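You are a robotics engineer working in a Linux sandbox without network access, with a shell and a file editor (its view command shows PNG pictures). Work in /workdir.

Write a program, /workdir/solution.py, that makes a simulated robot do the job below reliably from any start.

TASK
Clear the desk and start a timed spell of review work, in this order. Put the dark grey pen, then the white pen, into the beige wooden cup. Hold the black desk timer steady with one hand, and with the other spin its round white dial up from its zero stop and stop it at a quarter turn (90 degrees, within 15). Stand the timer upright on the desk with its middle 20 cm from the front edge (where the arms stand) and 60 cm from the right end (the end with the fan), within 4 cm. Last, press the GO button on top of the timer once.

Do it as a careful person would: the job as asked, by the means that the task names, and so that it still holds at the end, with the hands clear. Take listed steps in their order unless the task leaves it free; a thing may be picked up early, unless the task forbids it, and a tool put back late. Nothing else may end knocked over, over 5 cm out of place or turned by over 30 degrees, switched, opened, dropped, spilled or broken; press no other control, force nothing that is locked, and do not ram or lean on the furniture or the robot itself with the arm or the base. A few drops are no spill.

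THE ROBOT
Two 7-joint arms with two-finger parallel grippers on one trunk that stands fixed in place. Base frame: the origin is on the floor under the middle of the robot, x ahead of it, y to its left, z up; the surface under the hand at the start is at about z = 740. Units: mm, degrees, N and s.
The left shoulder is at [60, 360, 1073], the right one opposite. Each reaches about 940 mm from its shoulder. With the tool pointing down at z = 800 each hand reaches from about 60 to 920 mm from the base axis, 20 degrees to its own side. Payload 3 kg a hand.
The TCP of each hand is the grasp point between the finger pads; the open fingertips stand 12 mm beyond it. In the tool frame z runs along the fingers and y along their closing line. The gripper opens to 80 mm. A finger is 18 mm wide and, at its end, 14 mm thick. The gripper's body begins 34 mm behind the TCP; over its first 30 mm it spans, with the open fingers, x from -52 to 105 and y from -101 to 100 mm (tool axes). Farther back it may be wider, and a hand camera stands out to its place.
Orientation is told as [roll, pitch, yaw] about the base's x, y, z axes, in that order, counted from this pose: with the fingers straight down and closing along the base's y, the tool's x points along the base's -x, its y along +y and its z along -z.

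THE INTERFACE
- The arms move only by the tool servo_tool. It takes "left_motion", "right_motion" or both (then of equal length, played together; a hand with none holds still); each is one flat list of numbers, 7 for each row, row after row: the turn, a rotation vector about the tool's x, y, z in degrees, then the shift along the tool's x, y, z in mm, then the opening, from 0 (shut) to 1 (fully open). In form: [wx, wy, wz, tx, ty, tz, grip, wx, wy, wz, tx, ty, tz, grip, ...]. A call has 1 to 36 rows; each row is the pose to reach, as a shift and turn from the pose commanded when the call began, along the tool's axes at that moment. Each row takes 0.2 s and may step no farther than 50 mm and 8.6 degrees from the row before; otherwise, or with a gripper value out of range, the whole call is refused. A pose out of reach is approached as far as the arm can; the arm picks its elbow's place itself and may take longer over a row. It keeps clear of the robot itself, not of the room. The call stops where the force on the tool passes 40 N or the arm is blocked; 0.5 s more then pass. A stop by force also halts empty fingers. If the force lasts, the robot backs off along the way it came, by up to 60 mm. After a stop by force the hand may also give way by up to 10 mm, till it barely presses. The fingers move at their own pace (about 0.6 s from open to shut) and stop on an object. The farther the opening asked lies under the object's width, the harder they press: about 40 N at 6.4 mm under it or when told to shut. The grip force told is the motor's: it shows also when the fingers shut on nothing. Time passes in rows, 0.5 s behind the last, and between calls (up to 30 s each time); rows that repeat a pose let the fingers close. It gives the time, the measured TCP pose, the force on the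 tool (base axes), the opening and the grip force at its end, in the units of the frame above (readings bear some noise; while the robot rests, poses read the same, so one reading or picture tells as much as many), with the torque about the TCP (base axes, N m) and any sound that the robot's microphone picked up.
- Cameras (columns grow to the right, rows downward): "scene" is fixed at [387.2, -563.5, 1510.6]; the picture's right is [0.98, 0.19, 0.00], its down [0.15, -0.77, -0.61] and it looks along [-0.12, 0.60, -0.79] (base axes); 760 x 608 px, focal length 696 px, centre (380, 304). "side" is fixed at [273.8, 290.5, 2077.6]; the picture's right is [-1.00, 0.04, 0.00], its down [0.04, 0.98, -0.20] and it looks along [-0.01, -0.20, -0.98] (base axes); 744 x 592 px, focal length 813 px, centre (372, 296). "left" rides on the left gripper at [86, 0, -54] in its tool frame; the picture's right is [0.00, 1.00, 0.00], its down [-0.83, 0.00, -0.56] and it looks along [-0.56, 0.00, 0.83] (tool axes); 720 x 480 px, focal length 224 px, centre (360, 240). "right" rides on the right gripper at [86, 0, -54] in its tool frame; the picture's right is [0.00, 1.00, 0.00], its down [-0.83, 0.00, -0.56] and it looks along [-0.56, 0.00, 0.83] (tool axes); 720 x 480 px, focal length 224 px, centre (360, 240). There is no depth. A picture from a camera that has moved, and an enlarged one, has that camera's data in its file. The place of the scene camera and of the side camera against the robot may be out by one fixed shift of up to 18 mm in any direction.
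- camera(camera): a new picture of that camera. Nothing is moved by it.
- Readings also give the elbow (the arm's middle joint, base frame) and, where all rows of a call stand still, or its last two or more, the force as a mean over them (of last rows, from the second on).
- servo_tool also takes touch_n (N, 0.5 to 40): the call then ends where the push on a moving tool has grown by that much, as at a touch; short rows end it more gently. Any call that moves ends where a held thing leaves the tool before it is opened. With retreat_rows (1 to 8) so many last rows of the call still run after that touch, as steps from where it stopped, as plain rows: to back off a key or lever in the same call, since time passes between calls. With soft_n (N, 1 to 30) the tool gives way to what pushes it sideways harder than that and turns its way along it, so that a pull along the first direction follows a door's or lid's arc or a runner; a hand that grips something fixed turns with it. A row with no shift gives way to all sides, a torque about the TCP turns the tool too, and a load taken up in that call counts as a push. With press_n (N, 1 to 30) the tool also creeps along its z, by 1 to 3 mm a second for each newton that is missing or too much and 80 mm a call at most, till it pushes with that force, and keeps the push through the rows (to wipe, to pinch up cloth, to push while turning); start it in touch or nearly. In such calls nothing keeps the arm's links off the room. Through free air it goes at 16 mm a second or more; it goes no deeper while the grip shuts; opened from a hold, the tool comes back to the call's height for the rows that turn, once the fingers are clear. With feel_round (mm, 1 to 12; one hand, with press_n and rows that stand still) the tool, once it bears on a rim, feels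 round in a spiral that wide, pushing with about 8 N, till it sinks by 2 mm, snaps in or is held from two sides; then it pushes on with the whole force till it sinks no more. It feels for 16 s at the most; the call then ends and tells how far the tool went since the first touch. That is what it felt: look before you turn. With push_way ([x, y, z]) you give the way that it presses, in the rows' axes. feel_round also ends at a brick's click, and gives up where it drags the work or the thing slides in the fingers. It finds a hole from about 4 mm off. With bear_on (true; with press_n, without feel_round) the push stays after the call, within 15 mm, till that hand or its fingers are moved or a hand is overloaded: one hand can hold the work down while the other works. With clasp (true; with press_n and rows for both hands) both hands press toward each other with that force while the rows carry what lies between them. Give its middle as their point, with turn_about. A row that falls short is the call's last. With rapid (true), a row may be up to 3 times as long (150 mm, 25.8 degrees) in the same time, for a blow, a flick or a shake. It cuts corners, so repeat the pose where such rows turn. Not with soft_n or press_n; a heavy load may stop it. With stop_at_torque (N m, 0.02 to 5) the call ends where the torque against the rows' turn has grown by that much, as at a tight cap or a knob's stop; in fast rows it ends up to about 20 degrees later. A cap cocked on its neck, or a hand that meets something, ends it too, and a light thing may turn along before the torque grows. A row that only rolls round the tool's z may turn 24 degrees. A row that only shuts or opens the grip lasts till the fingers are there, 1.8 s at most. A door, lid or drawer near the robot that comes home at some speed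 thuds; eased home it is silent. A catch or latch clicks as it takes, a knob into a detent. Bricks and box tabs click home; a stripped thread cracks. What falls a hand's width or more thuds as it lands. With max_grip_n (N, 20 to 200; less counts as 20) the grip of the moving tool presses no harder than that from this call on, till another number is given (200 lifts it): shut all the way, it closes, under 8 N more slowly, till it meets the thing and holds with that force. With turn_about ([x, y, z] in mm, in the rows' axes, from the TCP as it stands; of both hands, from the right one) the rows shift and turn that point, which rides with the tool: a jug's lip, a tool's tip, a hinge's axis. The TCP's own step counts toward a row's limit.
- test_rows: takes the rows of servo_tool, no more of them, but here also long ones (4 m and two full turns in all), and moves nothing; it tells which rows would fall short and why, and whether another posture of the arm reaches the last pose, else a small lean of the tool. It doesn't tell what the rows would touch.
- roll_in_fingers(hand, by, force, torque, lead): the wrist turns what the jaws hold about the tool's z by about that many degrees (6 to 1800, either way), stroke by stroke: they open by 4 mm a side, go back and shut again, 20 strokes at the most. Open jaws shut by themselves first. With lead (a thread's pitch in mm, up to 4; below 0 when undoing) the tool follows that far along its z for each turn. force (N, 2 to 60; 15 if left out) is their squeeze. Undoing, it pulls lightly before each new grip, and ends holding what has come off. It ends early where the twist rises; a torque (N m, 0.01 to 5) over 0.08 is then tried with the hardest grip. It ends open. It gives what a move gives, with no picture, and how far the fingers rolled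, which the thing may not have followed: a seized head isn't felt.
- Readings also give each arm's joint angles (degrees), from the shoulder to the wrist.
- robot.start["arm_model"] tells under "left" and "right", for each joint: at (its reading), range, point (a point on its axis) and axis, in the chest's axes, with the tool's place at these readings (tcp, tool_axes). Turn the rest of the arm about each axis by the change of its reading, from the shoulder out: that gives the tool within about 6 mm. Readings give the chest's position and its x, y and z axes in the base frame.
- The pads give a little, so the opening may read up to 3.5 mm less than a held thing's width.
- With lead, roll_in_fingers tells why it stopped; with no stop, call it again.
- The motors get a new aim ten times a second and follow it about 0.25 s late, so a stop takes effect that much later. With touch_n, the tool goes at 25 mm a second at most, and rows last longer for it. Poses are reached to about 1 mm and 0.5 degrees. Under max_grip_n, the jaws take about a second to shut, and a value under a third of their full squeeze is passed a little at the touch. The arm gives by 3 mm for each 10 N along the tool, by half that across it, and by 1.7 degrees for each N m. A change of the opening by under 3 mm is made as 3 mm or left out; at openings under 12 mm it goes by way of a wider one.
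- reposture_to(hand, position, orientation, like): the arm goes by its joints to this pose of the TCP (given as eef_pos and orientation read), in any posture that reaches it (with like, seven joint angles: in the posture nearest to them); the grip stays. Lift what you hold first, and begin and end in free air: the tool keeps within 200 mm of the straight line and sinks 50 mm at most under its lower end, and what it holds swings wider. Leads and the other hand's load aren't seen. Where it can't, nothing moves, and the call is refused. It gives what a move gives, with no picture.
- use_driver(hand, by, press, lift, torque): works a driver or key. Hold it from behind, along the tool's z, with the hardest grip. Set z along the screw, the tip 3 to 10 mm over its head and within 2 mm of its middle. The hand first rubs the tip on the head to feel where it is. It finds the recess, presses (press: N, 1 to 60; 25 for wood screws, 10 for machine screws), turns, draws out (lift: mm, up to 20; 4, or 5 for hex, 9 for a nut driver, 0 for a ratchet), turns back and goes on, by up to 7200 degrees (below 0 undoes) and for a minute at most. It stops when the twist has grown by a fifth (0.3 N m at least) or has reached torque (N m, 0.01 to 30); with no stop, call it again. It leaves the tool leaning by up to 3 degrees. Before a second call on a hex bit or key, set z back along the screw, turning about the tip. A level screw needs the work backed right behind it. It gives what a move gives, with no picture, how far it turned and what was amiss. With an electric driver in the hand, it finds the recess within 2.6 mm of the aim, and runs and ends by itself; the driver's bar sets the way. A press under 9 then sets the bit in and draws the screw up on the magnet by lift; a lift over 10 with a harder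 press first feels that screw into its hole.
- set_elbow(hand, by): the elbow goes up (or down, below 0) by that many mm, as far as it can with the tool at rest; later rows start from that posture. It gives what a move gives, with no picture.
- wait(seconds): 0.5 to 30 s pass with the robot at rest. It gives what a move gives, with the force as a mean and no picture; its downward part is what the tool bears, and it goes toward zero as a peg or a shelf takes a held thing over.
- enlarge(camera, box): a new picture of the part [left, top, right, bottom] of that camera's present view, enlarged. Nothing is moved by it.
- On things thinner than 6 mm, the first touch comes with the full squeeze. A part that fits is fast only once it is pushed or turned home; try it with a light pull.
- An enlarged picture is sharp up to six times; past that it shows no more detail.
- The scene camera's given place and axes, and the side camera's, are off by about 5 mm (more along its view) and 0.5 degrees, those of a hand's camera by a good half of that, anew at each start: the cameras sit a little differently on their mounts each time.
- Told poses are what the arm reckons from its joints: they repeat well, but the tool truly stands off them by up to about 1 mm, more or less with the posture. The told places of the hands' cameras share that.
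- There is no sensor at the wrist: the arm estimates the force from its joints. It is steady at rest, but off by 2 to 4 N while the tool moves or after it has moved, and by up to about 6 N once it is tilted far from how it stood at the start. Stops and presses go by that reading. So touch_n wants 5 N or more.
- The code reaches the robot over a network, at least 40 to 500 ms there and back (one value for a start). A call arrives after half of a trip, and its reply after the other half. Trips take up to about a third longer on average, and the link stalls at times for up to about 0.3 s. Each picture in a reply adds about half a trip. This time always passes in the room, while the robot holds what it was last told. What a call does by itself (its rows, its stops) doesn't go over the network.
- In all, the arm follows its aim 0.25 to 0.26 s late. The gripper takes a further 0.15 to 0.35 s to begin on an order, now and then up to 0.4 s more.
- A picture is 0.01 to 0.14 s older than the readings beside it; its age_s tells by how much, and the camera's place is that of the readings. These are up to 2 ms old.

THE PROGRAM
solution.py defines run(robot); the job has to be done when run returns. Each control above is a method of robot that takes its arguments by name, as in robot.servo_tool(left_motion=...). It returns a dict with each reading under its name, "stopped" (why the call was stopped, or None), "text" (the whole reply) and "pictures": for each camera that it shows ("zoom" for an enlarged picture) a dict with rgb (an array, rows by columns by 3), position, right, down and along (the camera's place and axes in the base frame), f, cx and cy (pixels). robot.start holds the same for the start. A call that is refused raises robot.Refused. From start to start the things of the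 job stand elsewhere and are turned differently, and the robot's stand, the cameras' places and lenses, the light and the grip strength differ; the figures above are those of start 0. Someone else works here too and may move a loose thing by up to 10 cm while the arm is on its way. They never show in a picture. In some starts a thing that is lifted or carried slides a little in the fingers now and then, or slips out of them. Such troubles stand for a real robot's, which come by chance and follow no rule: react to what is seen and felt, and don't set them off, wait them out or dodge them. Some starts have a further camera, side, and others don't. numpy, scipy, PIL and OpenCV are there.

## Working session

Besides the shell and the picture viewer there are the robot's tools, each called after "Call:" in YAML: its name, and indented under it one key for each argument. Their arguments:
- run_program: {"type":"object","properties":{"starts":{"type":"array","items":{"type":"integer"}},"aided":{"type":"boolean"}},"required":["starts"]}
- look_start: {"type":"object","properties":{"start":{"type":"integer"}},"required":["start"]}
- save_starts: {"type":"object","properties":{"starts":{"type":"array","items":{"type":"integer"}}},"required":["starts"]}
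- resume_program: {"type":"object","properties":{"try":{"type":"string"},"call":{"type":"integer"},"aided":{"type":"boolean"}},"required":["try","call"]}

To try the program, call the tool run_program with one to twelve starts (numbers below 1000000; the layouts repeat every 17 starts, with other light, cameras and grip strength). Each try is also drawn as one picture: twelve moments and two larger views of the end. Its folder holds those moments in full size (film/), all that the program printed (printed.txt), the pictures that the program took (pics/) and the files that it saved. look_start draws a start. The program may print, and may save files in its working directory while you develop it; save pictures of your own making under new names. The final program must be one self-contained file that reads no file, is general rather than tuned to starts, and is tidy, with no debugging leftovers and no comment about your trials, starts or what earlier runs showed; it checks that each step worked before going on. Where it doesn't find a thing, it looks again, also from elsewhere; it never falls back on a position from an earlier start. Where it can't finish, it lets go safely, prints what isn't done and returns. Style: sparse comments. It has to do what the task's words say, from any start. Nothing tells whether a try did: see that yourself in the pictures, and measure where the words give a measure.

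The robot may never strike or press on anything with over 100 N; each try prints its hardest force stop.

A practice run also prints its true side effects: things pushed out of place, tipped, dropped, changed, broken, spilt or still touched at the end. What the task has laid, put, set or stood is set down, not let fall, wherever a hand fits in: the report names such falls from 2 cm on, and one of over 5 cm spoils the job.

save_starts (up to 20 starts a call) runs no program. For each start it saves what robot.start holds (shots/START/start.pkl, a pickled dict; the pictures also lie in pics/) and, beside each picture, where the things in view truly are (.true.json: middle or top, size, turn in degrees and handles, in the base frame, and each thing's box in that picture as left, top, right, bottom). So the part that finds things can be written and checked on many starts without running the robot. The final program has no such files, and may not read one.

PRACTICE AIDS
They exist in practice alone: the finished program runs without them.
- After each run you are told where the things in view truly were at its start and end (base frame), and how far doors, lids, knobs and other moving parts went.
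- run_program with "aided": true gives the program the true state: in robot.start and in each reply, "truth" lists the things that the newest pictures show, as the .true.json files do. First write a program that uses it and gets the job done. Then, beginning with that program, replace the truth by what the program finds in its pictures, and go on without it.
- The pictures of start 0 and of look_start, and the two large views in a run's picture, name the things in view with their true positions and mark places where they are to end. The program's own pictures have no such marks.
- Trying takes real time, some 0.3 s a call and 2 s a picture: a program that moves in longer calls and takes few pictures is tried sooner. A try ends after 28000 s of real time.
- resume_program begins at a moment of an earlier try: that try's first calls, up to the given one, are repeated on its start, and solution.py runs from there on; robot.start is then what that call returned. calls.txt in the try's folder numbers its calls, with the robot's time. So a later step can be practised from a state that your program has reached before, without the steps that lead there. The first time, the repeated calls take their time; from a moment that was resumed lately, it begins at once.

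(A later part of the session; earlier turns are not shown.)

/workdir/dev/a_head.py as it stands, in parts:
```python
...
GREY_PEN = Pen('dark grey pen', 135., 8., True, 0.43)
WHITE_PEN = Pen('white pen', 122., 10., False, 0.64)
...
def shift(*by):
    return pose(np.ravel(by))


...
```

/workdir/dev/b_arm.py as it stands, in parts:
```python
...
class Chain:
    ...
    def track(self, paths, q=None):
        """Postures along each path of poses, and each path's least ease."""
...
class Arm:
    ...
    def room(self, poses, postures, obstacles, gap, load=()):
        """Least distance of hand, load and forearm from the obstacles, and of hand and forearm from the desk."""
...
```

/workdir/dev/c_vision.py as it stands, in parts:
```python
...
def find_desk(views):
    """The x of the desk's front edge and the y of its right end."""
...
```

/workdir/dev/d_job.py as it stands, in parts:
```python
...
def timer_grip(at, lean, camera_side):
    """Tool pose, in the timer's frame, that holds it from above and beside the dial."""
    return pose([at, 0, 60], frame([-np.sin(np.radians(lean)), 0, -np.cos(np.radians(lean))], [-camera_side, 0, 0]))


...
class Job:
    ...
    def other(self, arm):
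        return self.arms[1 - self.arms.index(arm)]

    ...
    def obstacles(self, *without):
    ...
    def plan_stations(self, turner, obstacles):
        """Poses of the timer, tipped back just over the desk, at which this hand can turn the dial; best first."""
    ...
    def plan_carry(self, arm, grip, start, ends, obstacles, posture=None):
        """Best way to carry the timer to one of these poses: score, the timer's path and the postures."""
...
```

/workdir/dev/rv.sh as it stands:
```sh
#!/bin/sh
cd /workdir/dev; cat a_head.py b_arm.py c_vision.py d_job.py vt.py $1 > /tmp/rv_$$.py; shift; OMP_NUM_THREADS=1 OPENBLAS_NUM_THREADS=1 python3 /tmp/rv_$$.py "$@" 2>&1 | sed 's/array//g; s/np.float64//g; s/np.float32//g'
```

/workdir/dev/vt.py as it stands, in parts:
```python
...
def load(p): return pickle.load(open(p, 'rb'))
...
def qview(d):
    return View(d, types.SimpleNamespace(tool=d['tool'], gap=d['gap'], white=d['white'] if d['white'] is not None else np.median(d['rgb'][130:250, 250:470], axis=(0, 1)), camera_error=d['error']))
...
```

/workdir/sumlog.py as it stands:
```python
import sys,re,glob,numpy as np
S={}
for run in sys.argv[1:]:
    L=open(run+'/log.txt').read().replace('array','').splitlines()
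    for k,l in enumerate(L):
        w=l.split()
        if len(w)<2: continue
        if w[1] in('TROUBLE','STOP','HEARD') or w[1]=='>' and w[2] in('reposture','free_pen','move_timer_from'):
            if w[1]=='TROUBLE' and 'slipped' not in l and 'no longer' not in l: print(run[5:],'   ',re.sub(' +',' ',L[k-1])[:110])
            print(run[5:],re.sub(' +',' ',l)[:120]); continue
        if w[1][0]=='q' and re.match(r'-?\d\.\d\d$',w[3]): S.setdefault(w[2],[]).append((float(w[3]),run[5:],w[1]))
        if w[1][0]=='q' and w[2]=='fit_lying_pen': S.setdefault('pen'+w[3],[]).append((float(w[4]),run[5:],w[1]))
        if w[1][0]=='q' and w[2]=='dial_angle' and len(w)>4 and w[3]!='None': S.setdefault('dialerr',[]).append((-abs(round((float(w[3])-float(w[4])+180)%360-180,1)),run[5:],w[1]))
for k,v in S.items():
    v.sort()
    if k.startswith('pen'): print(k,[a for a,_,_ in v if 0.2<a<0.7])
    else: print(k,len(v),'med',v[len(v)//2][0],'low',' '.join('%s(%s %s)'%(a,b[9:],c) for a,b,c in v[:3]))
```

Call:
run_program:
  starts: [200,207,25,116,120,121,122,123]
  aided: true

```text
start 200: the program ran to its end; ended at 295 s after 164 calls; force stops 0; side effects: none; picture: runs/038_start200/film.png
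truly, at the start (base frame, mm): pen middle [536.0, 389.0, 744.0], turned -74.0 degrees; wooden pen cup middle [400.0, -156.0, 782.0], turned 7.0 degrees; pen middle [405.0, 27.0, 745.0], turned 22.0 degrees; desk timer middle [576.0, 47.0, 782.0], turned -109.0 degrees; timer dial middle [559.0, 82.0, 784.0], turned to 0.0 degrees (shut 0.0, open 300.0); desk front strip top [470.0, 300.0, 740.0], turned -90.0 degrees; timer start button middle [566.0, 19.0, 823.0], slid to -0.0 (shut 0.0, open 2.0); rubber stamp middle [720.0, -330.0, 779.0], turned -85.0 degrees; booklet middle [743.0, 432.0, 747.0], its own corners [[739.0, 306.0, 743.0], [746.0, 310.0, 745.0], [634.0, 488.0, 740.0], [628.0, 484.0, 740.0]], 52% lying open; note sheet middle [752.0, 419.0, 749.0], its own corners [[735.0, 311.0, 743.0], [853.0, 376.0, 752.0], [769.0, 526.0, 752.0], [652.0, 461.0, 741.0]], 100% lying open; right arrow key middle [774.0, 310.0, 746.0], slid to -0.0 (shut 0.0, open 1.0); up arrow key middle [791.0, 333.0, 747.0], slid to -0.0 (shut 0.0, open 1.0); letter z key middle [774.0, 522.0, 747.0], slid to -0.0 (shut 0.0, open 1.0); control key middle [752.0, 560.0, 746.0], slid to -0.0 (shut 0.0, open 1.0); letter d key middle [796.0, 495.0, 748.0], slid to -0.0 (shut 0.0, open 1.0); right shift key middle [793.0, 311.0, 747.0], slid to -0.0 (shut 0.0, open 1.0)
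truly, at the end (base frame, mm): pen middle [392.0, -173.0, 813.0], turned 69.0 degrees; wooden pen cup middle [400.0, -156.0, 782.0], turned 7.0 degrees; pen middle [386.0, -163.0, 805.0], turned 66.0 degrees; desk timer middle [538.0, 1.0, 782.0], turned 40.0 degrees; timer dial middle [534.0, -39.0, 784.0], turned to 89.1 degrees (shut 0.0, open 300.0); desk front strip top [470.0, 300.0, 740.0], turned -90.0 degrees; timer start button middle [561.0, 20.0, 823.0], slid to -0.0 (shut 0.0, open 2.0)
truly, parts that move: timer dial turns from 0 (shut) to 300 (open) degrees: 0 at the start, 0 to 89.1 on the way, 89.1 at the end; timer start button slides from 0 (shut) to 2 (open) mm: -0 at the start, -0 to 1.4 on the way, -0 at the end; right arrow key slides from 0 (shut) to 1 (open) mm: -0 at the start, -0 to -0 on the way, -0 at the end; up arrow key slides from 0 (shut) to 1 (open) mm: -0 at the start, -0 to -0 on the way, -0 at the end; letter z key slides from 0 (shut) to 1 (open) mm: -0 at the start, -0 to -0 on the way, -0 at the end; control key slides from 0 (shut) to 1 (open) mm: -0 at the start, -0 to -0 on the way, -0 at the end; letter d key slides from 0 (shut) to 1 (open) mm: -0 at the start, -0 to -0 on the way, -0 at the end; right shift key slides from 0 (shut) to 1 (open) mm: -0 at the start, -0 to -0 on the way, -0 at the end
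Setback: the left arm did not get through: the arm fell short.
Done.

start 207: the program ran to its end; ended at 245 s after 131 calls; force stops 1, the hardest at 40 N; side effects: none; picture: runs/038_start207/film.png
truly, at the start (base frame, mm): pen middle [364.0, 432.0, 744.0], turned 96.0 degrees; wooden pen cup middle [517.0, -235.0, 782.0], turned -148.0 degrees; pen middle [333.0, -154.0, 745.0], turned -123.0 degrees; desk timer middle [476.0, 54.0, 782.0], turned 67.0 degrees; timer dial middle [491.0, 17.0, 784.0], turned to 0.0 degrees (shut 0.0, open 300.0); desk front strip top [420.0, 250.0, 740.0], turned -90.0 degrees; timer start button middle [488.0, 82.0, 823.0], slid to -0.0 (shut 0.0, open 2.0); right arrow key middle [724.0, 260.0, 746.0], slid to -0.0 (shut 0.0, open 1.0); right shift key middle [743.0, 261.0, 747.0], slid to -0.0 (shut 0.0, open 1.0); up arrow key middle [741.0, 283.0, 747.0], slid to -0.0 (shut 0.0, open 1.0)
truly, at the end (base frame, mm): pen middle [515.0, -244.0, 804.0], turned -117.0 degrees; wooden pen cup middle [517.0, -235.0, 782.0], turned -148.0 degrees; pen middle [503.0, -241.0, 805.0], turned 77.0 degrees; desk timer middle [492.0, -47.0, 782.0], turned 40.0 degrees; timer dial middle [488.0, -87.0, 784.0], turned to 89.5 degrees (shut 0.0, open 300.0); desk front strip top [420.0, 250.0, 740.0], turned -90.0 degrees; timer start button middle [515.0, -28.0, 823.0], slid to -0.0 (shut 0.0, open 2.0)
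truly, parts that move: timer dial turns from 0 (shut) to 300 (open) degrees: 0 at the start, 0 to 89.9 on the way, 89.5 at the end; timer start button slides from 0 (shut) to 2 (open) mm: -0 at the start, -0 to 1.3 on the way, -0 at the end; right arrow key slides from 0 (shut) to 1 (open) mm: -0 at the start, -0 to -0 on the way, -0 at the end; right shift key slides from 0 (shut) to 1 (open) mm: -0 at the start, -0 to -0 on the way, -0 at the end; up arrow key slides from 0 (shut) to 1 (open) mm: -0 at the start, -0 to -0 on the way, -0 at the end; control key slides from 0 (shut) to 1 (open) mm: -0 at the start, -0 to -0 on the way, -0 at the end; left shift key slides from 0 (shut) to 1 (open) mm: -0 at the start, -0 to -0 on the way, -0 at the end; letter z key slides from 0 (shut) to 1 (open) mm: -0 at the start, -0 to -0 on the way, -0 at the end
Done.

start 25: the program ran to its end; ended at 601 s after 302 calls; force stops 0; side effects: none; picture: runs/038_start25/film.png
truly, at the start (base frame, mm): pen middle [418.0, 339.0, 744.0], turned -170.0 degrees; wooden pen cup middle [429.0, -288.0, 782.0], turned -165.0 degrees; pen middle [349.0, 25.0, 745.0], turned 100.0 degrees; desk timer middle [375.0, -127.0, 782.0], turned 80.0 degrees; timer dial middle [398.0, -159.0, 784.0], turned to 0.0 degrees (shut 0.0, open 300.0); desk front strip top [370.0, 250.0, 740.0], turned -90.0 degrees; timer start button middle [380.0, -97.0, 823.0], slid to -0.0 (shut 0.0, open 2.0); left mouse button middle [755.0, 160.0, 771.0], slid to -0.0 (shut 0.0, open 1.0); rubber stamp middle [620.0, -380.0, 779.0], turned -85.0 degrees; computer mouse middle [725.0, 156.0, 758.0], turned -77.0 degrees; right arrow key middle [674.0, 260.0, 746.0], slid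 to -0.0 (shut 0.0, open 1.0); right mouse button middle [760.0, 139.0, 763.0], slid to -0.0 (shut 0.0, open 1.0); right shift key middle [693.0, 262.0, 747.0], slid to -0.0 (shut 0.0, open 1.0); down arrow key middle [672.0, 281.0, 746.0], slid to -0.0 (shut 0.0, open 1.0); up arrow key middle [691.0, 283.0, 747.0], slid to -0.0 (shut 0.0, open 1.0); enter key middle [712.0, 268.0, 748.0], slid to -0.0 (shut 0.0, open 1.0)
truly, at the end (base frame, mm): pen middle [425.0, -300.0, 807.0], turned 35.0 degrees; wooden pen cup middle [429.0, -288.0, 782.0], turned -165.0 degrees; pen middle [423.0, -288.0, 799.0], turned -150.0 degrees; desk timer middle [445.0, -51.0, 782.0], turned 40.0 degrees; timer dial middle [441.0, -91.0, 784.0], turned to 90.6 degrees (shut 0.0, open 300.0); desk front strip top [370.0, 250.0, 740.0], turned -90.0 degrees; timer start button middle [468.0, -32.0, 823.0], slid to -0.0 (shut 0.0, open 2.0); rubber stamp middle [620.0, -380.0, 779.0], turned -85.0 degrees
truly, parts that move: timer dial turns from 0 (shut) to 300 (open) degrees: 0 at the start, 0 to 99.4 on the way, 90.6 at the end; timer start button slides from 0 (shut) to 2 (open) mm: -0 at the start, -0 to 1.3 on the way, -0 at the end; left mouse button slides from 0 (shut) to 1 (open) mm: -0 at the start, -0 to -0 on the way, -0 at the end; right arrow key slides from 0 (shut) to 1 (open) mm: -0 at the start, -0 to -0 on the way, -0 at the end; right mouse button slides from 0 (shut) to 1 (open) mm: -0 at the start, -0 to -0 on the way, -0 at the end; right shift key slides from 0 (shut) to 1 (open) mm: -0 at the start, -0 to -0 on the way, -0 at the end; down arrow key slides from 0 (shut) to 1 (open) mm: -0 at the start, -0 to -0 on the way, -0 at the end; up arrow key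 slides from 0 (shut) to 1 (open) mm: -0 at the start, -0 to -0 on the way, -0 at the end
Setback: the dial does not come to its mark.
Done.

start 116: the program ran to its end; ended at 259 s after 128 calls; force stops 0; side effects: none; picture: runs/038_start116/film.png
truly, at the start (base frame, mm): pen middle [460.0, 408.0, 744.0], turned 172.0 degrees; wooden pen cup middle [281.0, -118.0, 782.0], turned -47.0 degrees; pen middle [376.0, 4.0, 745.0], turned -28.0 degrees; desk timer middle [439.0, 232.0, 782.0], turned -64.0 degrees; timer dial middle [401.0, 245.0, 784.0], turned to 0.0 degrees (shut 0.0, open 300.0); desk front strip top [370.0, 300.0, 740.0], turned -90.0 degrees; timer start button middle [452.0, 205.0, 823.0], slid to -0.0 (shut 0.0, open 2.0); booklet middle [643.0, 432.0, 747.0], its own corners [[639.0, 306.0, 743.0], [646.0, 310.0, 745.0], [534.0, 488.0, 740.0], [528.0, 484.0, 740.0]], 52% lying open; note sheet middle [652.0, 419.0, 749.0], its own corners [[635.0, 311.0, 743.0], [752.0, 376.0, 752.0], [669.0, 527.0, 752.0], [552.0, 461.0, 741.0]], 100% lying open
truly, at the end (base frame, mm): pen middle [266.0, -114.0, 810.0], turned -31.0 degrees; wooden pen cup middle [281.0, -118.0, 782.0], turned -47.0 degrees; pen middle [279.0, -110.0, 800.0], turned 152.0 degrees; desk timer middle [439.0, -2.0, 782.0], turned 20.0 degrees; timer dial middle [422.0, -38.0, 784.0], turned to 88.5 degrees (shut 0.0, open 300.0); desk front strip top [370.0, 300.0, 740.0], turned -90.0 degrees; timer start button middle [467.0, 9.0, 823.0], slid to -0.0 (shut 0.0, open 2.0); rubber stamp middle [620.0, -330.0, 779.0], turned -85.0 degrees
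truly, parts that move: timer dial turns from 0 (shut) to 300 (open) degrees: 0 at the start, 0 to 88.5 on the way, 88.5 at the end; timer start button slides from 0 (shut) to 2 (open) mm: -0 at the start, -0 to 1.3 on the way, -0 at the end; down arrow key slides from 0 (shut) to 1 (open) mm: -0 at the start, -0 to -0 on the way, -0 at the end; right arrow key slides from 0 (shut) to 1 (open) mm: -0 at the start, -0 to -0 on the way, -0 at the end; up arrow key slides from 0 (shut) to 1 (open) mm: -0 at the start, -0 to -0 on the way, -0 at the end; right shift key slides from 0 (shut) to 1 (open) mm: -0 at the start, -0 to -0 on the way, -0 at the end; quote key slides from 0 (shut) to 1 (open) mm: -0 at the start, -0 to -0 on the way, -0 at the end; control key slides from 0 (shut) to 1 (open) mm: -0 at the start, -0 to -0 on the way, -0 at the end
Done.

start 120: the program ran to its end; ended at 244 s after 128 calls; force stops 0; side effects: none; picture: runs/038_start120/film.png
truly, at the start (base frame, mm): pen middle [472.0, 347.0, 744.0], turned -150.0 degrees; wooden pen cup middle [502.0, -301.0, 782.0], turned 169.0 degrees; pen middle [502.0, -64.0, 745.0], turned 162.0 degrees; desk timer middle [584.0, 52.0, 782.0], turned -64.0 degrees; timer dial middle [547.0, 65.0, 784.0], turned to 0.0 degrees (shut 0.0, open 300.0); desk front strip top [470.0, 300.0, 740.0], turned -90.0 degrees; timer start button middle [597.0, 25.0, 823.0], slid to -0.0 (shut 0.0, open 2.0); right arrow key middle [774.0, 310.0, 746.0], slid to -0.0 (shut 0.0, open 1.0); note sheet middle [752.0, 419.0, 749.0], its own corners [[735.0, 311.0, 743.0], [852.0, 376.0, 752.0], [769.0, 527.0, 752.0], [652.0, 461.0, 741.0]], 100% lying open; rubber stamp middle [720.0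, -330.0, 779.0], turned -85.0 degrees; booklet middle [743.0, 432.0, 747.0], its own corners [[739.0, 306.0, 743.0], [746.0, 310.0, 745.0], [634.0, 488.0, 740.0], [628.0, 484.0, 740.0]], 52% lying open; right shift key middle [793.0, 312.0, 747.0], slid to -0.0 (shut 0.0, open 1.0); up arrow key middle [791.0, 333.0, 747.0], slid to -0.0 (shut 0.0, open 1.0); enter key middle [812.0, 318.0, 748.0], slid to -0.0 (shut 0.0, open 1.0); quote key middle [809.0, 344.0, 748.0], slid to -0.0 (shut 0.0, open 1.0); right bracket key middle [829.0, 332.0, 749.0], slid to -0.0 (shut 0.0, open 1.0)
truly, at the end (base frame, mm): pen middle [489.0, -312.0, 811.0], turned 49.0 degrees; wooden pen cup middle [502.0, -301.0, 782.0], turned 169.0 degrees; pen middle [499.0, -318.0, 805.0], turned -150.0 degrees; desk timer middle [538.0, 2.0, 782.0], turned 41.0 degrees; timer dial middle [535.0, -38.0, 784.0], turned to 87.9 degrees (shut 0.0, open 300.0); desk front strip top [470.0, 300.0, 740.0], turned -90.0 degrees; timer start button middle [561.0, 21.0, 823.0], slid to -0.0 (shut 0.0, open 2.0)
truly, parts that move: timer dial turns from 0 (shut) to 300 (open) degrees: 0 at the start, 0 to 87.9 on the way, 87.9 at the end; timer start button slides from 0 (shut) to 2 (open) mm: -0 at the start, -0 to 1.2 on the way, -0 at the end; right arrow key slides from 0 (shut) to 1 (open) mm: -0 at the start, -0 to -0 on the way, -0 at the end; right shift key slides from 0 (shut) to 1 (open) mm: -0 at the start, -0 to -0 on the way, -0 at the end; up arrow key slides from 0 (shut) to 1 (open) mm: -0 at the start, -0 to -0 on the way, -0 at the end; enter key slides from 0 (shut) to 1 (open) mm: -0 at the start, -0 to -0 on the way, -0 at the end; quote key slides from 0 (shut) to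 1 (open) mm: -0 at the start, -0 to -0 on the way, -0 at the end; right bracket key slides from 0 (shut) to 1 (open) mm: -0 at the start, -0 to -0 on the way, -0 at the end
Done.

start 121: the program ran to its end; ended at 282 s after 150 calls; force stops 0; side effects: none; picture: runs/038_start121/film.png
truly, at the start (base frame, mm): pen middle [417.0, 186.0, 744.0], turned -4.0 degrees; wooden pen cup middle [379.0, -327.0, 782.0], turned 125.0 degrees; pen middle [339.0, -224.0, 745.0], turned 27.0 degrees; desk timer middle [379.0, 95.0, 782.0], turned 104.0 degrees; timer dial middle [413.0, 75.0, 784.0], turned to 0.0 degrees (shut 0.0, open 300.0); desk front strip top [370.0, 250.0, 740.0], turned -90.0 degrees; timer start button middle [372.0, 124.0, 823.0], slid to -0.0 (shut 0.0, open 2.0); right arrow key middle [674.0, 260.0, 746.0], slid to -0.0 (shut 0.0, open 1.0); right shift key middle [693.0, 261.0, 747.0], slid to -0.0 (shut 0.0, open 1.0); left mouse button middle [755.0, 160.0, 771.0], slid to -0.0 (shut 0.0, open 1.0); up arrow key middle [691.0, 283.0, 747.0], slid to -0.0 (shut 0.0, open 1.0); computer mouse middle [725.0, 156.0, 758.0], turned -77.0 degrees; enter key middle [712.0, 268.0, 748.0], slid to -0.0 (shut 0.0, open 1.0); quote key middle [709.0, 294.0, 748.0], slid to -0.0 (shut 0.0, open 1.0); hash key middle [731.0, 263.0, 749.0], slid to -0.0 (shut 0.0, open 1.0); right mouse button middle [760.0, 139.0, 763.0], slid to -0.0 (shut 0.0, open 1.0)
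truly, at the end (base frame, mm): pen middle [371.0, -330.0, 804.0], turned -157.0 degrees; wooden pen cup middle [379.0, -327.0, 782.0], turned 125.0 degrees; pen middle [376.0, -343.0, 802.0], turned -175.0 degrees; desk timer middle [294.0, 79.0, 782.0], turned 113.0 degrees; timer dial middle [331.0, 65.0, 784.0], turned to 0.0 degrees (shut 0.0, open 300.0); desk front strip top [370.0, 250.0, 740.0], turned -90.0 degrees; timer start button middle [282.0, 107.0, 823.0], slid to -0.0 (shut 0.0, open 2.0); rubber stamp middle [620.0, -380.0, 779.0], turned -85.0 degrees
truly, parts that move: timer dial turns from 0 (shut) to 300 (open) degrees: 0 at the start, 0 to 0 on the way, 0 at the end; timer start button slides from 0 (shut) to 2 (open) mm: -0 at the start, -0 to -0 on the way, -0 at the end; right arrow key slides from 0 (shut) to 1 (open) mm: -0 at the start, -0 to -0 on the way, -0 at the end; right shift key slides from 0 (shut) to 1 (open) mm: -0 at the start, -0 to -0 on the way, -0 at the end; left mouse button slides from 0 (shut) to 1 (open) mm: -0 at the start, -0 to -0 on the way, -0 at the end; up arrow key slides from 0 (shut) to 1 (open) mm: -0 at the start, -0 to -0 on the way, -0 at the end; enter key slides from 0 (shut) to 1 (open) mm: -0 at the start, -0 to -0 on the way, -0 at the end; quote key slides from 0 (shut) to 1 (open) mm: -0 at the start, -0 to -0 on the way, -0 at the end
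Setback: the timer cannot be taken where it stands.
Setback: the timer cannot be taken where it stands.
Setback: the timer cannot be taken where it stands.
Setback: the timer cannot be taken where it stands.
Setback: the timer cannot be taken where it stands.
Setback: the timer cannot be taken where it stands.
Setback: the timer cannot be taken where it stands.
Setback: the timer cannot be taken where it stands.
Setback: the timer cannot be taken where it stands.
Setback: the timer cannot be taken where it stands.
Not done: the dial to a quarter turn, the timer to its place, the press on GO.

start 122: the program ran to its end; ended at 288 s after 130 calls; force stops 0; side effects: none; picture: runs/038_start122/film.png
truly, at the start (base frame, mm): pen middle [364.0, 432.0, 744.0], turned 96.0 degrees; wooden pen cup middle [517.0, -235.0, 782.0], turned -148.0 degrees; pen middle [333.0, -154.0, 745.0], turned -123.0 degrees; desk timer middle [476.0, 54.0, 782.0], turned 67.0 degrees; timer dial middle [491.0, 17.0, 784.0], turned to 0.0 degrees (shut 0.0, open 300.0); desk front strip top [420.0, 250.0, 740.0], turned -90.0 degrees; timer start button middle [488.0, 82.0, 823.0], slid to -0.0 (shut 0.0, open 2.0); note sheet middle [702.0, 369.0, 749.0], its own corners [[685.0, 261.0, 743.0], [802.0, 326.0, 752.0], [719.0, 477.0, 752.0], [602.0, 411.0, 741.0]], 100% lying open; right arrow key middle [724.0, 260.0, 746.0], slid to -0.0 (shut 0.0, open 1.0); booklet middle [693.0, 382.0, 747.0], its own corners [[689.0, 256.0, 743.0], [696.0, 260.0, 745.0], [584.0, 438.0, 740.0], [578.0, 434.0, 740.0]], 52% lying open; up arrow key middle [741.0, 283.0, 747.0], slid to -0.0 (shut 0.0, open 1.0); right shift key middle [743.0, 262.0, 747.0], slid to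 -0.0 (shut 0.0, open 1.0); quote key middle [759.0, 294.0, 748.0], slid to -0.0 (shut 0.0, open 1.0); enter key middle [762.0, 268.0, 748.0], slid to -0.0 (shut 0.0, open 1.0); left bracket key middle [778.0, 301.0, 749.0], slid to -0.0 (shut 0.0, open 1.0); right bracket key middle [779.0, 282.0, 749.0], slid to -0.0 (shut 0.0, open 1.0)
truly, at the end (base frame, mm): pen middle [511.0, -243.0, 804.0], turned -107.0 degrees; wooden pen cup middle [517.0, -235.0, 782.0], turned -148.0 degrees; pen middle [520.0, -249.0, 805.0], turned 67.0 degrees; desk timer middle [487.0, -51.0, 782.0], turned 40.0 degrees; timer dial middle [484.0, -90.0, 784.0], turned to 89.1 degrees (shut 0.0, open 300.0); desk front strip top [420.0, 250.0, 740.0], turned -90.0 degrees; timer start button middle [510.0, -31.0, 823.0], slid to -0.0 (shut 0.0, open 2.0)
truly, parts that move: timer dial turns from 0 (shut) to 300 (open) degrees: 0 at the start, 0 to 89.1 on the way, 89.1 at the end; timer start button slides from 0 (shut) to 2 (open) mm: -0 at the start, -0 to 1.3 on the way, -0 at the end; right arrow key slides from 0 (shut) to 1 (open) mm: -0 at the start, -0 to -0 on the way, -0 at the end; up arrow key slides from 0 (shut) to 1 (open) mm: -0 at the start, -0 to -0 on the way, -0 at the end; right shift key slides from 0 (shut) to 1 (open) mm: -0 at the start, -0 to -0 on the way, -0 at the end; quote key slides from 0 (shut) to 1 (open) mm: -0 at the start, -0 to -0 on the way, -0 at the end; enter key slides from 0 (shut) to 1 (open) mm: -0 at the start, -0 to -0 on the way, -0 at the end; left bracket key slides from 0 (shut) to 1 (open) mm: -0 at the start, -0 to -0 on the way, -0 at the end
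Done.

start 123: the program ran to its end; ended at 283 s after 127 calls; force stops 0; side effects: none; picture: runs/038_start123/film.png
truly, at the start (base frame, mm): pen middle [401.0, 390.0, 744.0], turned 96.0 degrees; wooden pen cup middle [468.0, -346.0, 782.0], turned -132.0 degrees; pen middle [384.0, -97.0, 745.0], turned 148.0 degrees; desk timer middle [540.0, -24.0, 782.0], turned -107.0 degrees; timer dial middle [522.0, 11.0, 784.0], turned to 0.0 degrees (shut 0.0, open 300.0); desk front strip top [420.0, 200.0, 740.0], turned -90.0 degrees; timer start button middle [531.0, -53.0, 823.0], slid to -0.0 (shut 0.0, open 2.0); rubber stamp middle [670.0, -430.0, 779.0], turned -85.0 degrees; highlighter middle [855.0, -190.0, 749.0], turned -75.0 degrees; right arrow key middle [724.0, 210.0, 746.0], slid to -0.0 (shut 0.0, open 1.0); ink pad middle [804.0, -430.0, 746.0], turned -90.0 degrees; note sheet middle [702.0, 319.0, 749.0], its own corners [[685.0, 211.0, 743.0], [803.0, 276.0, 752.0], [719.0, 427.0, 752.0], [602.0, 361.0, 741.0]], 100% lying open; right shift key middle [743.0, 211.0, 747.0], slid to -0.0 (shut 0.0, open 1.0); up arrow key middle [741.0, 233.0, 747.0], slid to -0.0 (shut 0.0, open 1.0); booklet middle [693.0, 332.0, 747.0], its own corners [[689.0, 206.0, 743.0], [696.0, 210.0, 745.0], [584.0, 388.0, 740.0], [578.0, 384.0, 740.0]], 52% lying open; enter key middle [762.0, 218.0, 748.0], slid to -0.0 (shut 0.0, open 1.0)
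truly, at the end (base frame, mm): pen middle [464.0, -361.0, 810.0], turned 66.0 degrees; wooden pen cup middle [468.0, -346.0, 782.0], turned -132.0 degrees; pen middle [462.0, -348.0, 799.0], turned -128.0 degrees; desk timer middle [489.0, -96.0, 782.0], turned 40.0 degrees; timer dial middle [485.0, -136.0, 784.0], turned to 88.4 degrees (shut 0.0, open 300.0); desk front strip top [420.0, 200.0, 740.0], turned -90.0 degrees; timer start button middle [512.0, -77.0, 823.0], slid to -0.0 (shut 0.0, open 2.0)
truly, parts that move: timer dial turns from 0 (shut) to 300 (open) degrees: 0 at the start, 0 to 88.4 on the way, 88.4 at the end; timer start button slides from 0 (shut) to 2 (open) mm: -0 at the start, -0 to 1.3 on the way, -0 at the end; right arrow key slides from 0 (shut) to 1 (open) mm: -0 at the start, -0 to -0 on the way, -0 at the end; right shift key slides from 0 (shut) to 1 (open) mm: -0 at the start, -0 to -0 on the way, -0 at the end; up arrow key slides from 0 (shut) to 1 (open) mm: -0 at the start, -0 to -0 on the way, -0 at the end; enter key slides from 0 (shut) to 1 (open) mm: -0 at the start, -0 to -0 on the way, -0 at the end; control key slides from 0 (shut) to 1 (open) mm: -0 at the start, -0 to -0 on the way, -0 at the end; letter z key slides from 0 (shut) to 1 (open) mm: -0 at the start, -0 to -0 on the way, -0 at the end
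Done.
```

```bash
cd /workdir; python3 sumlog.py runs/038_* | cut -c1-200 | uniq | head -60; echo; grep -n -B3 -A3 "STOP" runs/038_start207/log.txt | cut -c1-220
```

```text
038_start116 245.0 HEARD click 10
038_start120 230.9 HEARD click 10
038_start121     165.2 q28 find_clutter 251
038_start121 165.2 TROUBLE tend_timer the timer cannot be taken where it stands [([ 370.8, 270. , 1130.7]), ([ 369.9, -350.1, 1131.5]
038_start121     176.6 q30 find_clutter 264
038_start121 176.6 TROUBLE tend_timer the timer cannot be taken where it stands [([ 429.2, 220. , 1149.9]), ([ 419.8, -259.7, 1119.1]
038_start121     188.6 q32 find_clutter 245
038_start121 188.6 TROUBLE tend_timer the timer cannot be taken where it stands [([ 400.9, 350. , 1159.6]), ([ 389.6, -420.1, 1160.3]
038_start121     199.8 q34 find_clutter 245
038_start121 199.8 TROUBLE tend_timer the timer cannot be taken where it stands [([ 369.3, 270.2, 1129.7]), ([ 369.8, -350.1, 1130. ]
038_start121 211.3 > reposture right 
038_start121     216.4 q36 find_clutter 264
038_start121 216.4 TROUBLE tend_timer the timer cannot be taken where it stands [([ 430.3, 219.9, 1150.1]), ([ 420.3, -259.3, 1120. ]
038_start121     228.2 q38 find_clutter 244
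038_start121 228.2 TROUBLE tend_timer the timer cannot be taken where it stands [([ 400.1, 350.3, 1159.5]), ([ 388.8, -420.3, 1159.8]
038_start121     239.8 q40 find_clutter 253
038_start121 239.8 TROUBLE tend_timer the timer cannot be taken where it stands [([ 370.1, 269.9, 1130.5]), ([ 369.9, -349.9, 1129.3]
038_start121     251.2 q42 find_clutter 265
038_start121 251.2 TROUBLE tend_timer the timer cannot be taken where it stands [([ 429.9, 220.6, 1149.7]), ([ 420.2, -259.1, 1119.7]
038_start121     263.0 q44 find_clutter 243
038_start121 263.0 TROUBLE tend_timer the timer cannot be taken where it stands [([ 400.3, 349.5, 1160. ]), ([ 388.4, -420.7, 1160.1]
038_start121     274.2 q46 find_clutter 249
038_start121 274.2 TROUBLE tend_timer the timer cannot be taken where it stands [([ 369.4, 269.9, 1129.9]), ([ 370.1, -349.9, 1129.5]
038_start122 159.4 > reposture left 
038_start122 271.5 HEARD click 10
038_start123 267.9 HEARD click 10
038_start200 130.4 > reposture left 
038_start200     169.7 SHORT carry left the arm fell short touch None mm 10 left 8.5 [ 2.1 -3. -2.9] [ -3. 26. 15. 131. 71. 47.
038_start200 169.7 TROUBLE carry the left arm did not get through: the arm fell short [([523.4, 157.1, 815.1]), ([ 340.5, -720.3, 114
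038_start200 282.8 HEARD click 10
038_start207 21.1 STOP servo_tool stopped in row 11 (left hand): the force on the tool passed its limit 5 [([360.8, 474.1, 755.1])]
038_start207 136.2 > reposture left 
038_start207 231.4 HEARD click 10
038_start25     371.4 NEAR grip_knob 18
038_start25 377.6 TROUBLE turn_dial the dial does not come to its mark [([448.4, 101.2, 812.1]), ([468.7, -21.8, 864.1])] [44.9, 39.
038_start25 586.2 HEARD click 10
find_timer 53 med 0.72 low 0.56(121 q32) 0.57(121 q30) 0.57(121 q42)
find_cup 53 med 0.74 low 0.67(121 q32) 0.68(116 q44) 0.69(116 q29)
pen135.0 [0.3, 0.38, 0.58, 0.64, 0.65, 0.65]
pen122.0 [0.27, 0.28, 0.29, 0.3, 0.3, 0.3, 0.3, 0.3, 0.33, 0.36, 0.37, 0.38, 0.39, 0.4, 0.4, 0.41, 0.41, 0.42, 0.42, 0.54, 0.58]
fit_held_pen 56 med 0.56 low 0.29(207 q24) 0.35(116 q9) 0.36(207 q25)
fit_cup 64 med 0.45 low 0.29(116 q12) 0.29(25 q13) 0.3(207 q27)
fit_pen_in_cup 16 med 0.46 low 0.3(200 q16) 0.34(116 q13) 0.34(122 q29)
fit_held_timer 74 med 0.72 low 0.53(200 q36) 0.53(25 q82) 0.58(25 q34)
fit_dial 84 med 0.79 low 0.38(25 q85) 0.4(25 q69) 0.41(25 q63)
dialerr 31 med -1.8 low -12.2(25 q85) -9.4(25 q63) -8.8(25 q69)

14-3.9 > take_pen dark grey pen left (24, 30) 
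15-16.7 q6 fit_lying_pen 135.0 0.80 [365.2 429.2] 96 [-2.9 -0.9  0.   0.3]
16-18.7 q7 fit_lying_pen 135.0 0.70 [365.5 430.7] 96 [-1.4 -1.4  0.   0. ]
17:21.1 STOP servo_tool stopped in row 11 (left hand): the force on the tool passed its limit  5 [array([360.8, 474.1, 755.1])]
18-23.9 SHORT take_pen left stopped in row 11 (left hand): the force on the  touch 5 mm 0.6 left 2.1 [ 1.7  0.2 -0.9] [ -9.  20. -17. 153.  63.  38.  10.]
19-26.0 q8 fit_held_pen 0.53 [-0.  -0.1 -0. ] [ 1.1 -1.1  0.7]
20-28.3 > insert_pen left
```

```bash
cd /workdir; grep -A45 "> take_timer" runs/038_start25/log.txt | head -75 | cut -c1-150; grep -B8 -A3 TROUBLE runs/038_start200/log.txt | cut -c1-260
```

```text
146.9 > take_timer left  
164.5 q33 fit_held_timer 0.76 [1.3 3.8] [-3.8  0.2  0.2  2.1 -3.9 -0.8]
164.5 > carry left 
171.0 q34 fit_held_timer 0.58 [4.3 4.8] [ 4.6  0.7 -0.1 -2.   6.5  1.5]
174.0 q35 fit_held_timer 0.58 [1.3 0.6] [ 5.2  0.8  0.3 -0.8  7.   2.1]
174.0 > turn_dial left right 
181.1 q36 fit_held_timer 0.63 [0.7 3.3] [ 8.   0.7  0.3 -1.3 10.2  2.4]
188.1 q38 fit_dial 0.48 [-0.  -3.7 -0.9] [ 4.6  0.7  0.5 -1.5  3.   0.1]
188.1 q38 fit_dial 0.53 [0.7 0.  0.5] [ 4.6  0.7  0.5 -0.9  3.   0.5]
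188.1 q38 fit_dial 0.52 [ 0.1  0.  -2.3] [ 4.6  0.7  0.5 -1.4  3.2 -2.3]
188.1 q38 dial_angle -4.0 0.0
189.9 NEAR grip_knob 36
192.5 NEAR grip_knob 19
203.2 q39 fit_held_timer 0.61 [1.8 1.1] [ 5.   0.8  0.  -1.1  5.6  1.3]
209.4 q41 fit_dial 0.50 [ 0.4 -3.1 -1.9] [ 5.2  1.6  0.7 -3.1  3.2 -0.3]
209.4 q41 fit_dial 0.54 [ 0.9  0.  -0. ] [ 5.2  1.6  0.7 -2.2  3.2 -0.3]
209.4 q41 fit_dial 0.53 [ 0.2  0.  -2.2] [ 5.2  1.6  0.7 -3.   3.4 -2.5]
209.4 q41 dial_angle 83.5 92.2
211.3 NEAR grip_knob 34
213.7 NEAR grip_knob 21
219.8 q42 fit_held_timer 0.68 [0.6 1.5] [ 4.2  0.1  0.1 -2.1  6.   1.1]
228.4 q44 fit_dial 0.51 [ 0.6 -1.3 -1.6] [ 4.6  1.4  0.7 -2.8  5.2 -0.1]
228.4 q44 fit_dial 0.58 [ 0.9 -0.  -0.6] [ 4.6  1.4  0.7 -1.9  5.2 -0.7]
228.4 q44 fit_dial 0.61 [-0.1  0.  -1.5] [ 4.6  1.4  0.7 -2.9  5.3 -1.6]
228.4 q44 dial_angle 91.5 98.9
235.5 > carry left 
239.6 q45 fit_held_timer 0.79 [1.1 3.5] [ 1.7  0.  -0.2 -0.6  3.6  0.3]
239.6 > set_down_timer left
243.7 SHORT set_down_timer left stopped in row 8 (left hand): the force on the t touch 6 mm 4 left 7.8 [-1.7  0.2 -0.8] [ 19.  32.  21. 122.  20.  30.
243.7 q46 fit_held_timer 0.73 [1.6 7.8] [12.3 -0.2 -0.3 -2.  15.1  2.9]
248.3 > tend_timer
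254.2 q48 find_timer 0.69 [449.4 -56.9 740. ] 38 up 1.0 [ 0.   0.  -0.6 -1.5 -2.5 -0.3]
254.2 q48 find_cup 0.76 [ 428.7 -291.3] [-0.3 -3.3]
254.2 q48 find_clutter 265
254.2 > look_at_dial
263.5 q50 fit_dial 0.72 [-0.2  0.   0.1] [ 0.   0.   0.5 -0.3 -1.5 -0.2]
263.5 q50 fit_dial 0.75 [-0.1  0.   0.1] [ 0.   0.   0.5 -0.4 -1.5 -0.1]
263.5 q50 dial_angle 101.0 98.9
263.5 > tend_timer
271.1 q52 find_timer 0.66 [448.6 -57.3 740. ] 38 up 1.0 [ 0.   0.  -0.6 -2.3 -2.3 -0.3]
271.1 q52 find_cup 0.75 [ 428.2 -291.5] [-0.8 -3.5]
271.1 q52 find_clutter 266
271.1 > take_timer left  
288.2 q56 fit_held_timer 0.76 [0.9 1.9] [-1.9  0.2 -0.2 -0.2 -1.6 -0.9]
288.2 > carry left 
294.1 q57 fit_held_timer 0.64 [1.7 3.4] [ 3.5  0.8  0.  -1.2  4.7  0.9]
294.1 > turn_dial left right 
301.2 q58 fit_held_timer 0.63 [1.  2.4] [ 2.5  0.4  0.2 -0.6  3.5  0.4]
308.2 q60 fit_dial 0.64 [-0.6 -0.3 -1.6] [ 0.2 -0.4 -0.3  0.4  0.5 -1.5]
308.2 q60 fit_dial 0.90 [ 0.1 -0.   0. ] [ 0.2 -0.4 -0.3  0.4  0.5 -1.5]
308.2 q60 fit_dial 0.97 [-0.8 -0.  -0.8] [ 0.2 -0.4 -0.3 -0.4  0.5 -2.4]
308.2 q60 dial_angle 97.5 98.9
310.3 NEAR grip_knob 34
312.8 NEAR grip_knob 17
319.0 q61 fit_held_timer 0.62 [2.  6.5] [ 6.7  0.1  0.3 -1.2  9.3  1.9]
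327.7 q63 fit_dial 0.41 [-0.3 -4.6 -0. ] [ 7.   0.6  0.2 -1.   4.4  0.9]
327.7 q63 fit_dial 0.50 [0.2 0.  0.1] [ 7.   0.6  0.2 -0.8  4.4  1.1]
327.7 q63 fit_dial 0.49 [-0.4  0.  -3.5] [ 7.   0.6  0.2 -1.5  4.8 -2.5]
327.7 q63 dial_angle 82.0 91.4
329.7 NEAR grip_knob 34
332.3 NEAR grip_knob 17
338.6 q64 fit_held_timer 0.63 [0.4 1.2] [ 5.5  1.1  0.2 -1.2  7.3  1. ]
347.2 q66 fit_dial 0.45 [-0.3 -4.3 -0. ] [ 6.7  0.9  0.2 -1.3  4.6  0.9]
347.2 q66 fit_dial 0.49 [-0.   0.  -0.1] [ 6.7  0.9  0.2 -1.3  4.6  0.8]
347.2 q66 fit_dial 0.46 [-0.5  0.  -0.2] [ 6.7  0.9  0.2 -1.8  4.6  0.7]
347.2 q66 dial_angle 99.5 99.4
349.2 NEAR grip_knob 35
351.8 NEAR grip_knob 19
358.0 q67 fit_held_timer 0.65 [0.8 1.4] [ 5.1  0.5 -0.1 -1.2  7.3  1. ]
367.1 q69 fit_dial 0.40 [-0.6 -2.6 -0.3] [ 6.5  0.4  0.1 -1.3  5.2  1.5]
367.1 q69 fit_dial 0.47 [ 1.6  0.  -0.5] [6.5 0.4 0.1 0.3 5.2 1.1]
367.1 q69 fit_dial 0.54 [-0.1  0.  -2.7] [ 6.5  0.4  0.1 -1.5  5.5 -1.1]
367.1 q69 dial_angle 81.0 89.8
369.0 NEAR grip_knob 33
371.4 NEAR grip_knob 18
134.5 q31 find_clutter 243
134.5 > take_timer left  
150.4 q35 fit_held_timer 0.73 [1.  1.1] [ 0.2  0.7  0.1 -5.8 -0.6  0.6]
150.4 > carry left 
161.0 q36 fit_held_timer 0.53 [ 7.9 11.2] [ -5.6 -12.1   2.   13.8  -5.   14.1]
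164.3 q37 fit_held_timer 0.62 [6.2 5.1] [-1.7 -6.6  1.5  7.1 -1.7  7.4]
167.0 q38 fit_held_timer 0.71 [8.5 4.1] [ 1.1 -0.5 -0.4  0.5 -0.   1.4]
169.7 SHORT carry left the arm fell short touch None mm 10 left 8.5 [ 2.1 -3.  -2.9] [ -3.  26.  15. 131.  71.  47. -22.]
169.7 TROUBLE carry the left arm did not get through: the arm fell short [array([523.4, 157.1, 815.1]), array([ 340.5, -720.3, 1140.1])] [45.2, 79.9] [array([ -3.,  26.,  15., 131.,  71.,  47., -22.]), array([ 15., -36., -55., 126., -30.,  78., -27.])]
169.7 > let_go
171.2 q39 fit_held_timer 0.72 [0.3 0.3] [ 0.8 -0.2 -0.4  0.1 -0.   2. ]
171.2 > set_down_timer left
```

```bash
cd /workdir/dev; for f in t6.py t7.py t8.py; do echo "== $f"; cat $f | cut -c1-200; done; grep camera_error ../runs/038_start25/log.txt ../runs/038_start121/log.txt
```

```text
== t6.py
exec(open('/workdir/dev/t5.py').read().split("if sys.argv")[0])
for s in (6,5,10,8):
  job=setup(s); print(s,job.cup)
  for arm in job.arms:
    for lean,tilt in((30,8),(30,16),(40,16)):
        axis=np.array([np.cos(np.radians(lean)),0,np.sin(np.radians(lean))]); ends=np.array([axis*96,-axis*26])+[-5.6,0,9.7]
        paths=[]
        for azimuth in range(0,360,20):
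            down = -heading(azimuth) * np.sin(np.radians(tilt)) - UP * np.cos(np.radians(tilt))
            turn = frame(down, heading(azimuth)) @ frame(axis, np.array([0., 0., 1.])).T
            way=48*UP+np.linspace(-110,39/-down[2],4)[:,None]*down
            paths.append([pose(job.cup+w-turn@ends[0],turn) for w in way])
        q,e=arm.chain.track(paths)
        print(arm.side[0],lean,tilt,' '.join('%3d/%3d'%(ee,arm.room(p,qq,job.obstacles(),20)) for p,qq,ee in zip(paths,q,e)))
== t7.py
exec(open('/workdir/dev/t5.py').read().split("if sys.argv")[0])
def anygrip(job,pen,without=()):
    centre, along = job.lying[pen]; obstacles = job.obstacles(*without)
    options = [(way * along, end, lean) for way in (1, -1) for end in (14,24, 45,65) for lean in (40, 22, 5,-15,-30)]
    paths = np.array([[shift(0, 0, z) @ pen_grip(centre, way, pen, end, lean)@shift(0,0,-(18*np.sin(np.radians(-lean)) if lean<0 else 0)) for z in (70, 35, 0)] for way, end, lean in options])
    best=(-99,)
    for arm in job.arms:
        for o,path,q,e in zip(options,paths,*arm.chain.track(paths)):
            if e>=5:
                r=arm.room(path,q,obstacles,24)
                if r>best[0]: best=round(r),arm.side,o[1:]
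    return best
rng=np.random.default_rng(0); bad=0;n=0
while n<300:
    s=rng.integers(17); job=setup(s); front=job.desk.goal[0]-200
    c=np.array([front+rng.uniform(15,300),rng.uniform(-450,520),744]) if n%2 else job.cup+[*rng.normal(0,70,2),4]
    a=heading(rng.uniform(0,360))
    if nearest(segment(c-a*67,c+a*67),job.obstacles())<6 or c[0]<front+15 or np.abs(apply(np.linalg.inv(job.timer),c)[:2]/[62,22]).max()<1: continue
    n+=1; job.lying[GREY_PEN]=c,a
    if job.plan_pen(GREY_PEN) is None:
        bad+=1; seg=segment(c-a*67,c+a*67)
        print(s,c[:2].round(),round(bearing(a)),'cup',round(nearest(seg,job.obstacles('timer'))),'timer',round(nearest(seg,job.obstacles('cup'))),anygrip(job,GREY_PEN),anygrip(job,GREY_PEN,['timer'])[
print(bad,'of',n)
== t8.py
np.set_printoptions(precision=1, suppress=True)
def run(robot):
    import pickle
    d = pickle.load(open('/workdir/runs/027_start5/q037_check_timer.pkl', 'rb')) if 0 else None
    r = dict(robot.start)
    def tool():
        return pose(r['right_eef_pos'], Rot.from_euler('xyz', r['right_orientation'], degrees=True).as_matrix() @ HAND_DOWN)
    def go(T, **k):
        rows = [*np.concatenate(difference(tool(), T)), 0.]
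        o = robot.servo_tool(right_motion=[float(x) for x in rows] * 2, **k); r.update(o); return o
    T0 = tool()
    for dx, dy in ((0, 0), (3, 3), (-3, -3)):
        go(shift(dx, dy, 0) @ T0)
        for z in (12.5, 13.5, 14.5, 15.5, 16.5, 17.5, 19, 20.5):
            o = go(shift(dx, dy, -z) @ T0)
            t = [t for t in robot.camera(camera='right')['truth'] if 'button' in t['name']]
            print(dx, dy, z, round(T0[2, 3] - r['right_eef_pos'][2], 1), r['right_force'], t and t[0]['now'], o.get('heard'), o['stopped'])
        go(shift(dx, dy, 0) @ T0)
../runs/038_start25/log.txt:4.2 q1 camera_error [-7.1 -0.   2.8]
../runs/038_start25/log.txt:4.2 q2 camera_error [-1.7 -1.6  4.5]
../runs/038_start121/log.txt:5.0 q1 camera_error [-1.7 -1.   0.9]
../runs/038_start121/log.txt:5.0 q2 camera_error [-0.4 -0.4 -1.3]
```

View /workdir/runs/038_start121/film.png

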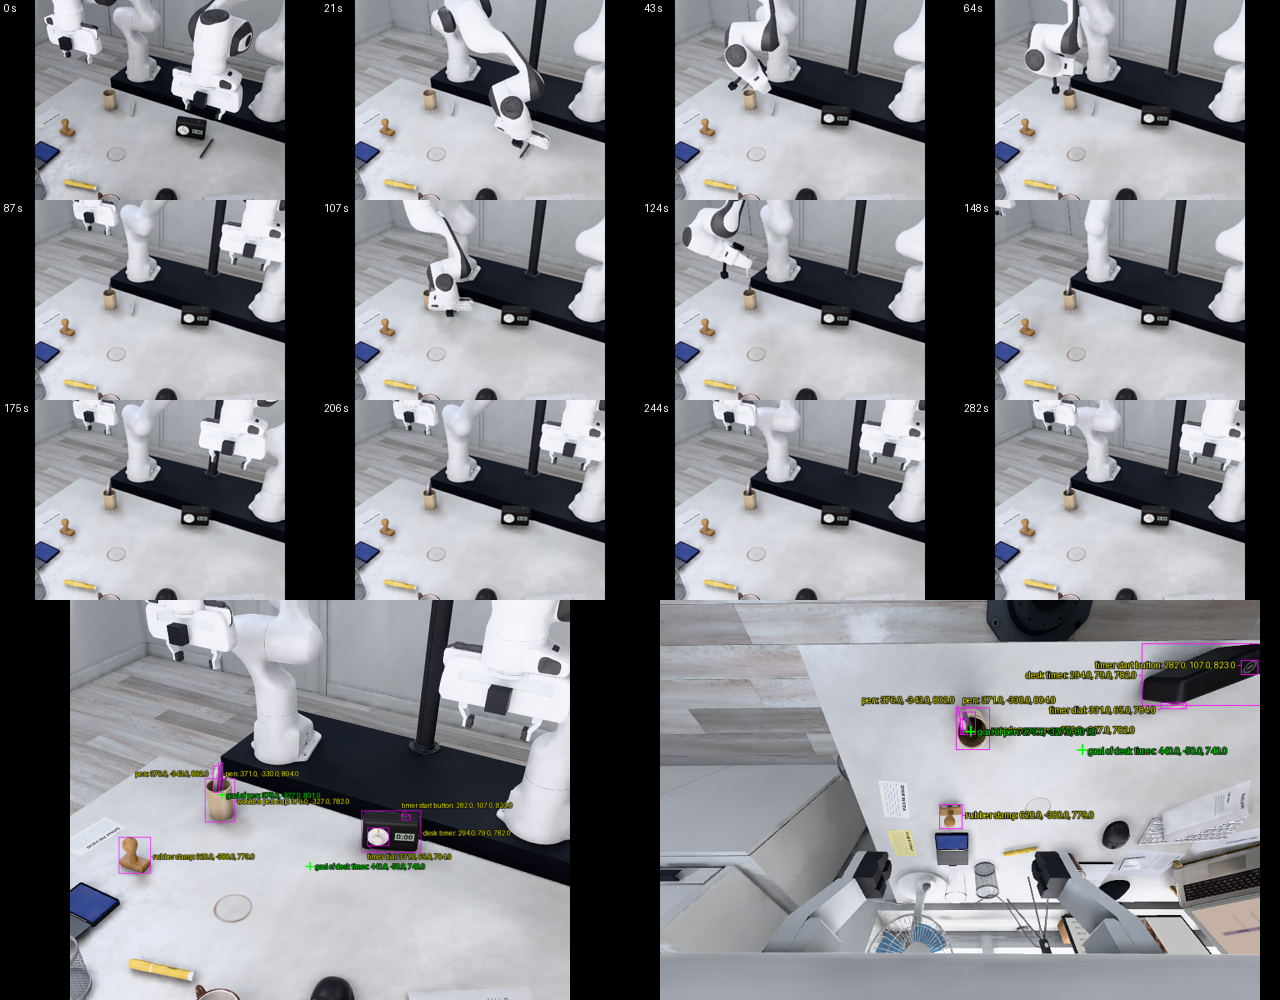

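```bash
cd /workdir/dev; ls ../shots | tr '\n' ' '; cat > pj.py <<'E'
def make_job(run, start):
    st=load(f'/workdir/shots/{start%17}/start.pkl'); job=Job(types.SimpleNamespace(start=st))
    fs=sorted(glob.glob(f'/workdir/runs/{run}/q*_look_over_desk.pkl'))
    job.desk=find_desk([qview(load(f)) for f in fs[:2]])
    d=load(sorted(glob.glob(f'/workdir/runs/{run}/q*.pkl'))[-1])
    job.cup,job.clutter,job.timer=d['cup'],d['clutter'],d['timer']
    job.in_cup={GREY_PEN:np.array([[10,10,6],[-25,-25,130.]]),WHITE_PEN:np.array([[10,-10,6],[-25,20,120.]])}
    for a,q,T in zip(job.arms,d['joints'],d['tools']): job.readings[a.side+'_joint angles']=q
    return job
E
cat pj.py > v51.py; cat >> v51.py <<'E'
job=make_job('038_start121',121); obstacles=job.obstacles('timer'); print(job.timer[:3,3],job.desk.goal)
for holder in job.arms:
    stations=job.plan_stations(job.other(holder),obstacles)[:24]; ends=[s for _,s,_ in stations]; print(holder.side,len(stations))
    for (at,lean),cs in product([(35,20),(41,0)],(1,-1)):
        grip=timer_grip(at,lean,cs); path=[shift(0,0,z)@job.timer@grip for z in (90,45,0)]
        q,e=holder.chain.track([path]); r=holder.room(path,q[0],obstacles,76)
        print(' ',at,lean,cs,'ease %.0f room %.0f'%(e[0],r),q[0,-1].round(),job.plan_carry(holder,grip,job.timer,ends,obstacles,q[0,-1])[0] if e[0]>5 and ends else '')
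E
sh rv.sh v51.py
```

```text
0 1 10 11 12 13 14 15 16 2 200 3 4 5 6 7 8 9 [289.9  77.  740. ] [434. -46. 740.]
left 24
  35 20 1 ease -1 room 84 [ 164.  -20. -134.  174.    7.  -27. -209.] 
  35 20 -1 ease 0 room 67 [  67.   10.   -9.  156.  130.    8. -143.] 
  41 0 1 ease 5 room 94 [  46.    6.    2.  168.   -1.    6. -202.] 
  41 0 -1 ease 5 room 94 [ 48.   6.  -0. 168.  -0.   6. -23.] 
right 0
  35 20 1 ease 51 room 29 [ 70.  29.  -1. 121. -17.  47. -27.] 
  35 20 -1 ease 3 room 33 [  52.   30.   16.  120.  -28.   50. -200.] 
  41 0 1 ease 40 room 81 [ 66.  25.   0. 132.  -0.  24. -43.] 
  41 0 -1 ease -1 room 94 [  32.   29.   30.  130.  -32.   28. -201.] 
```

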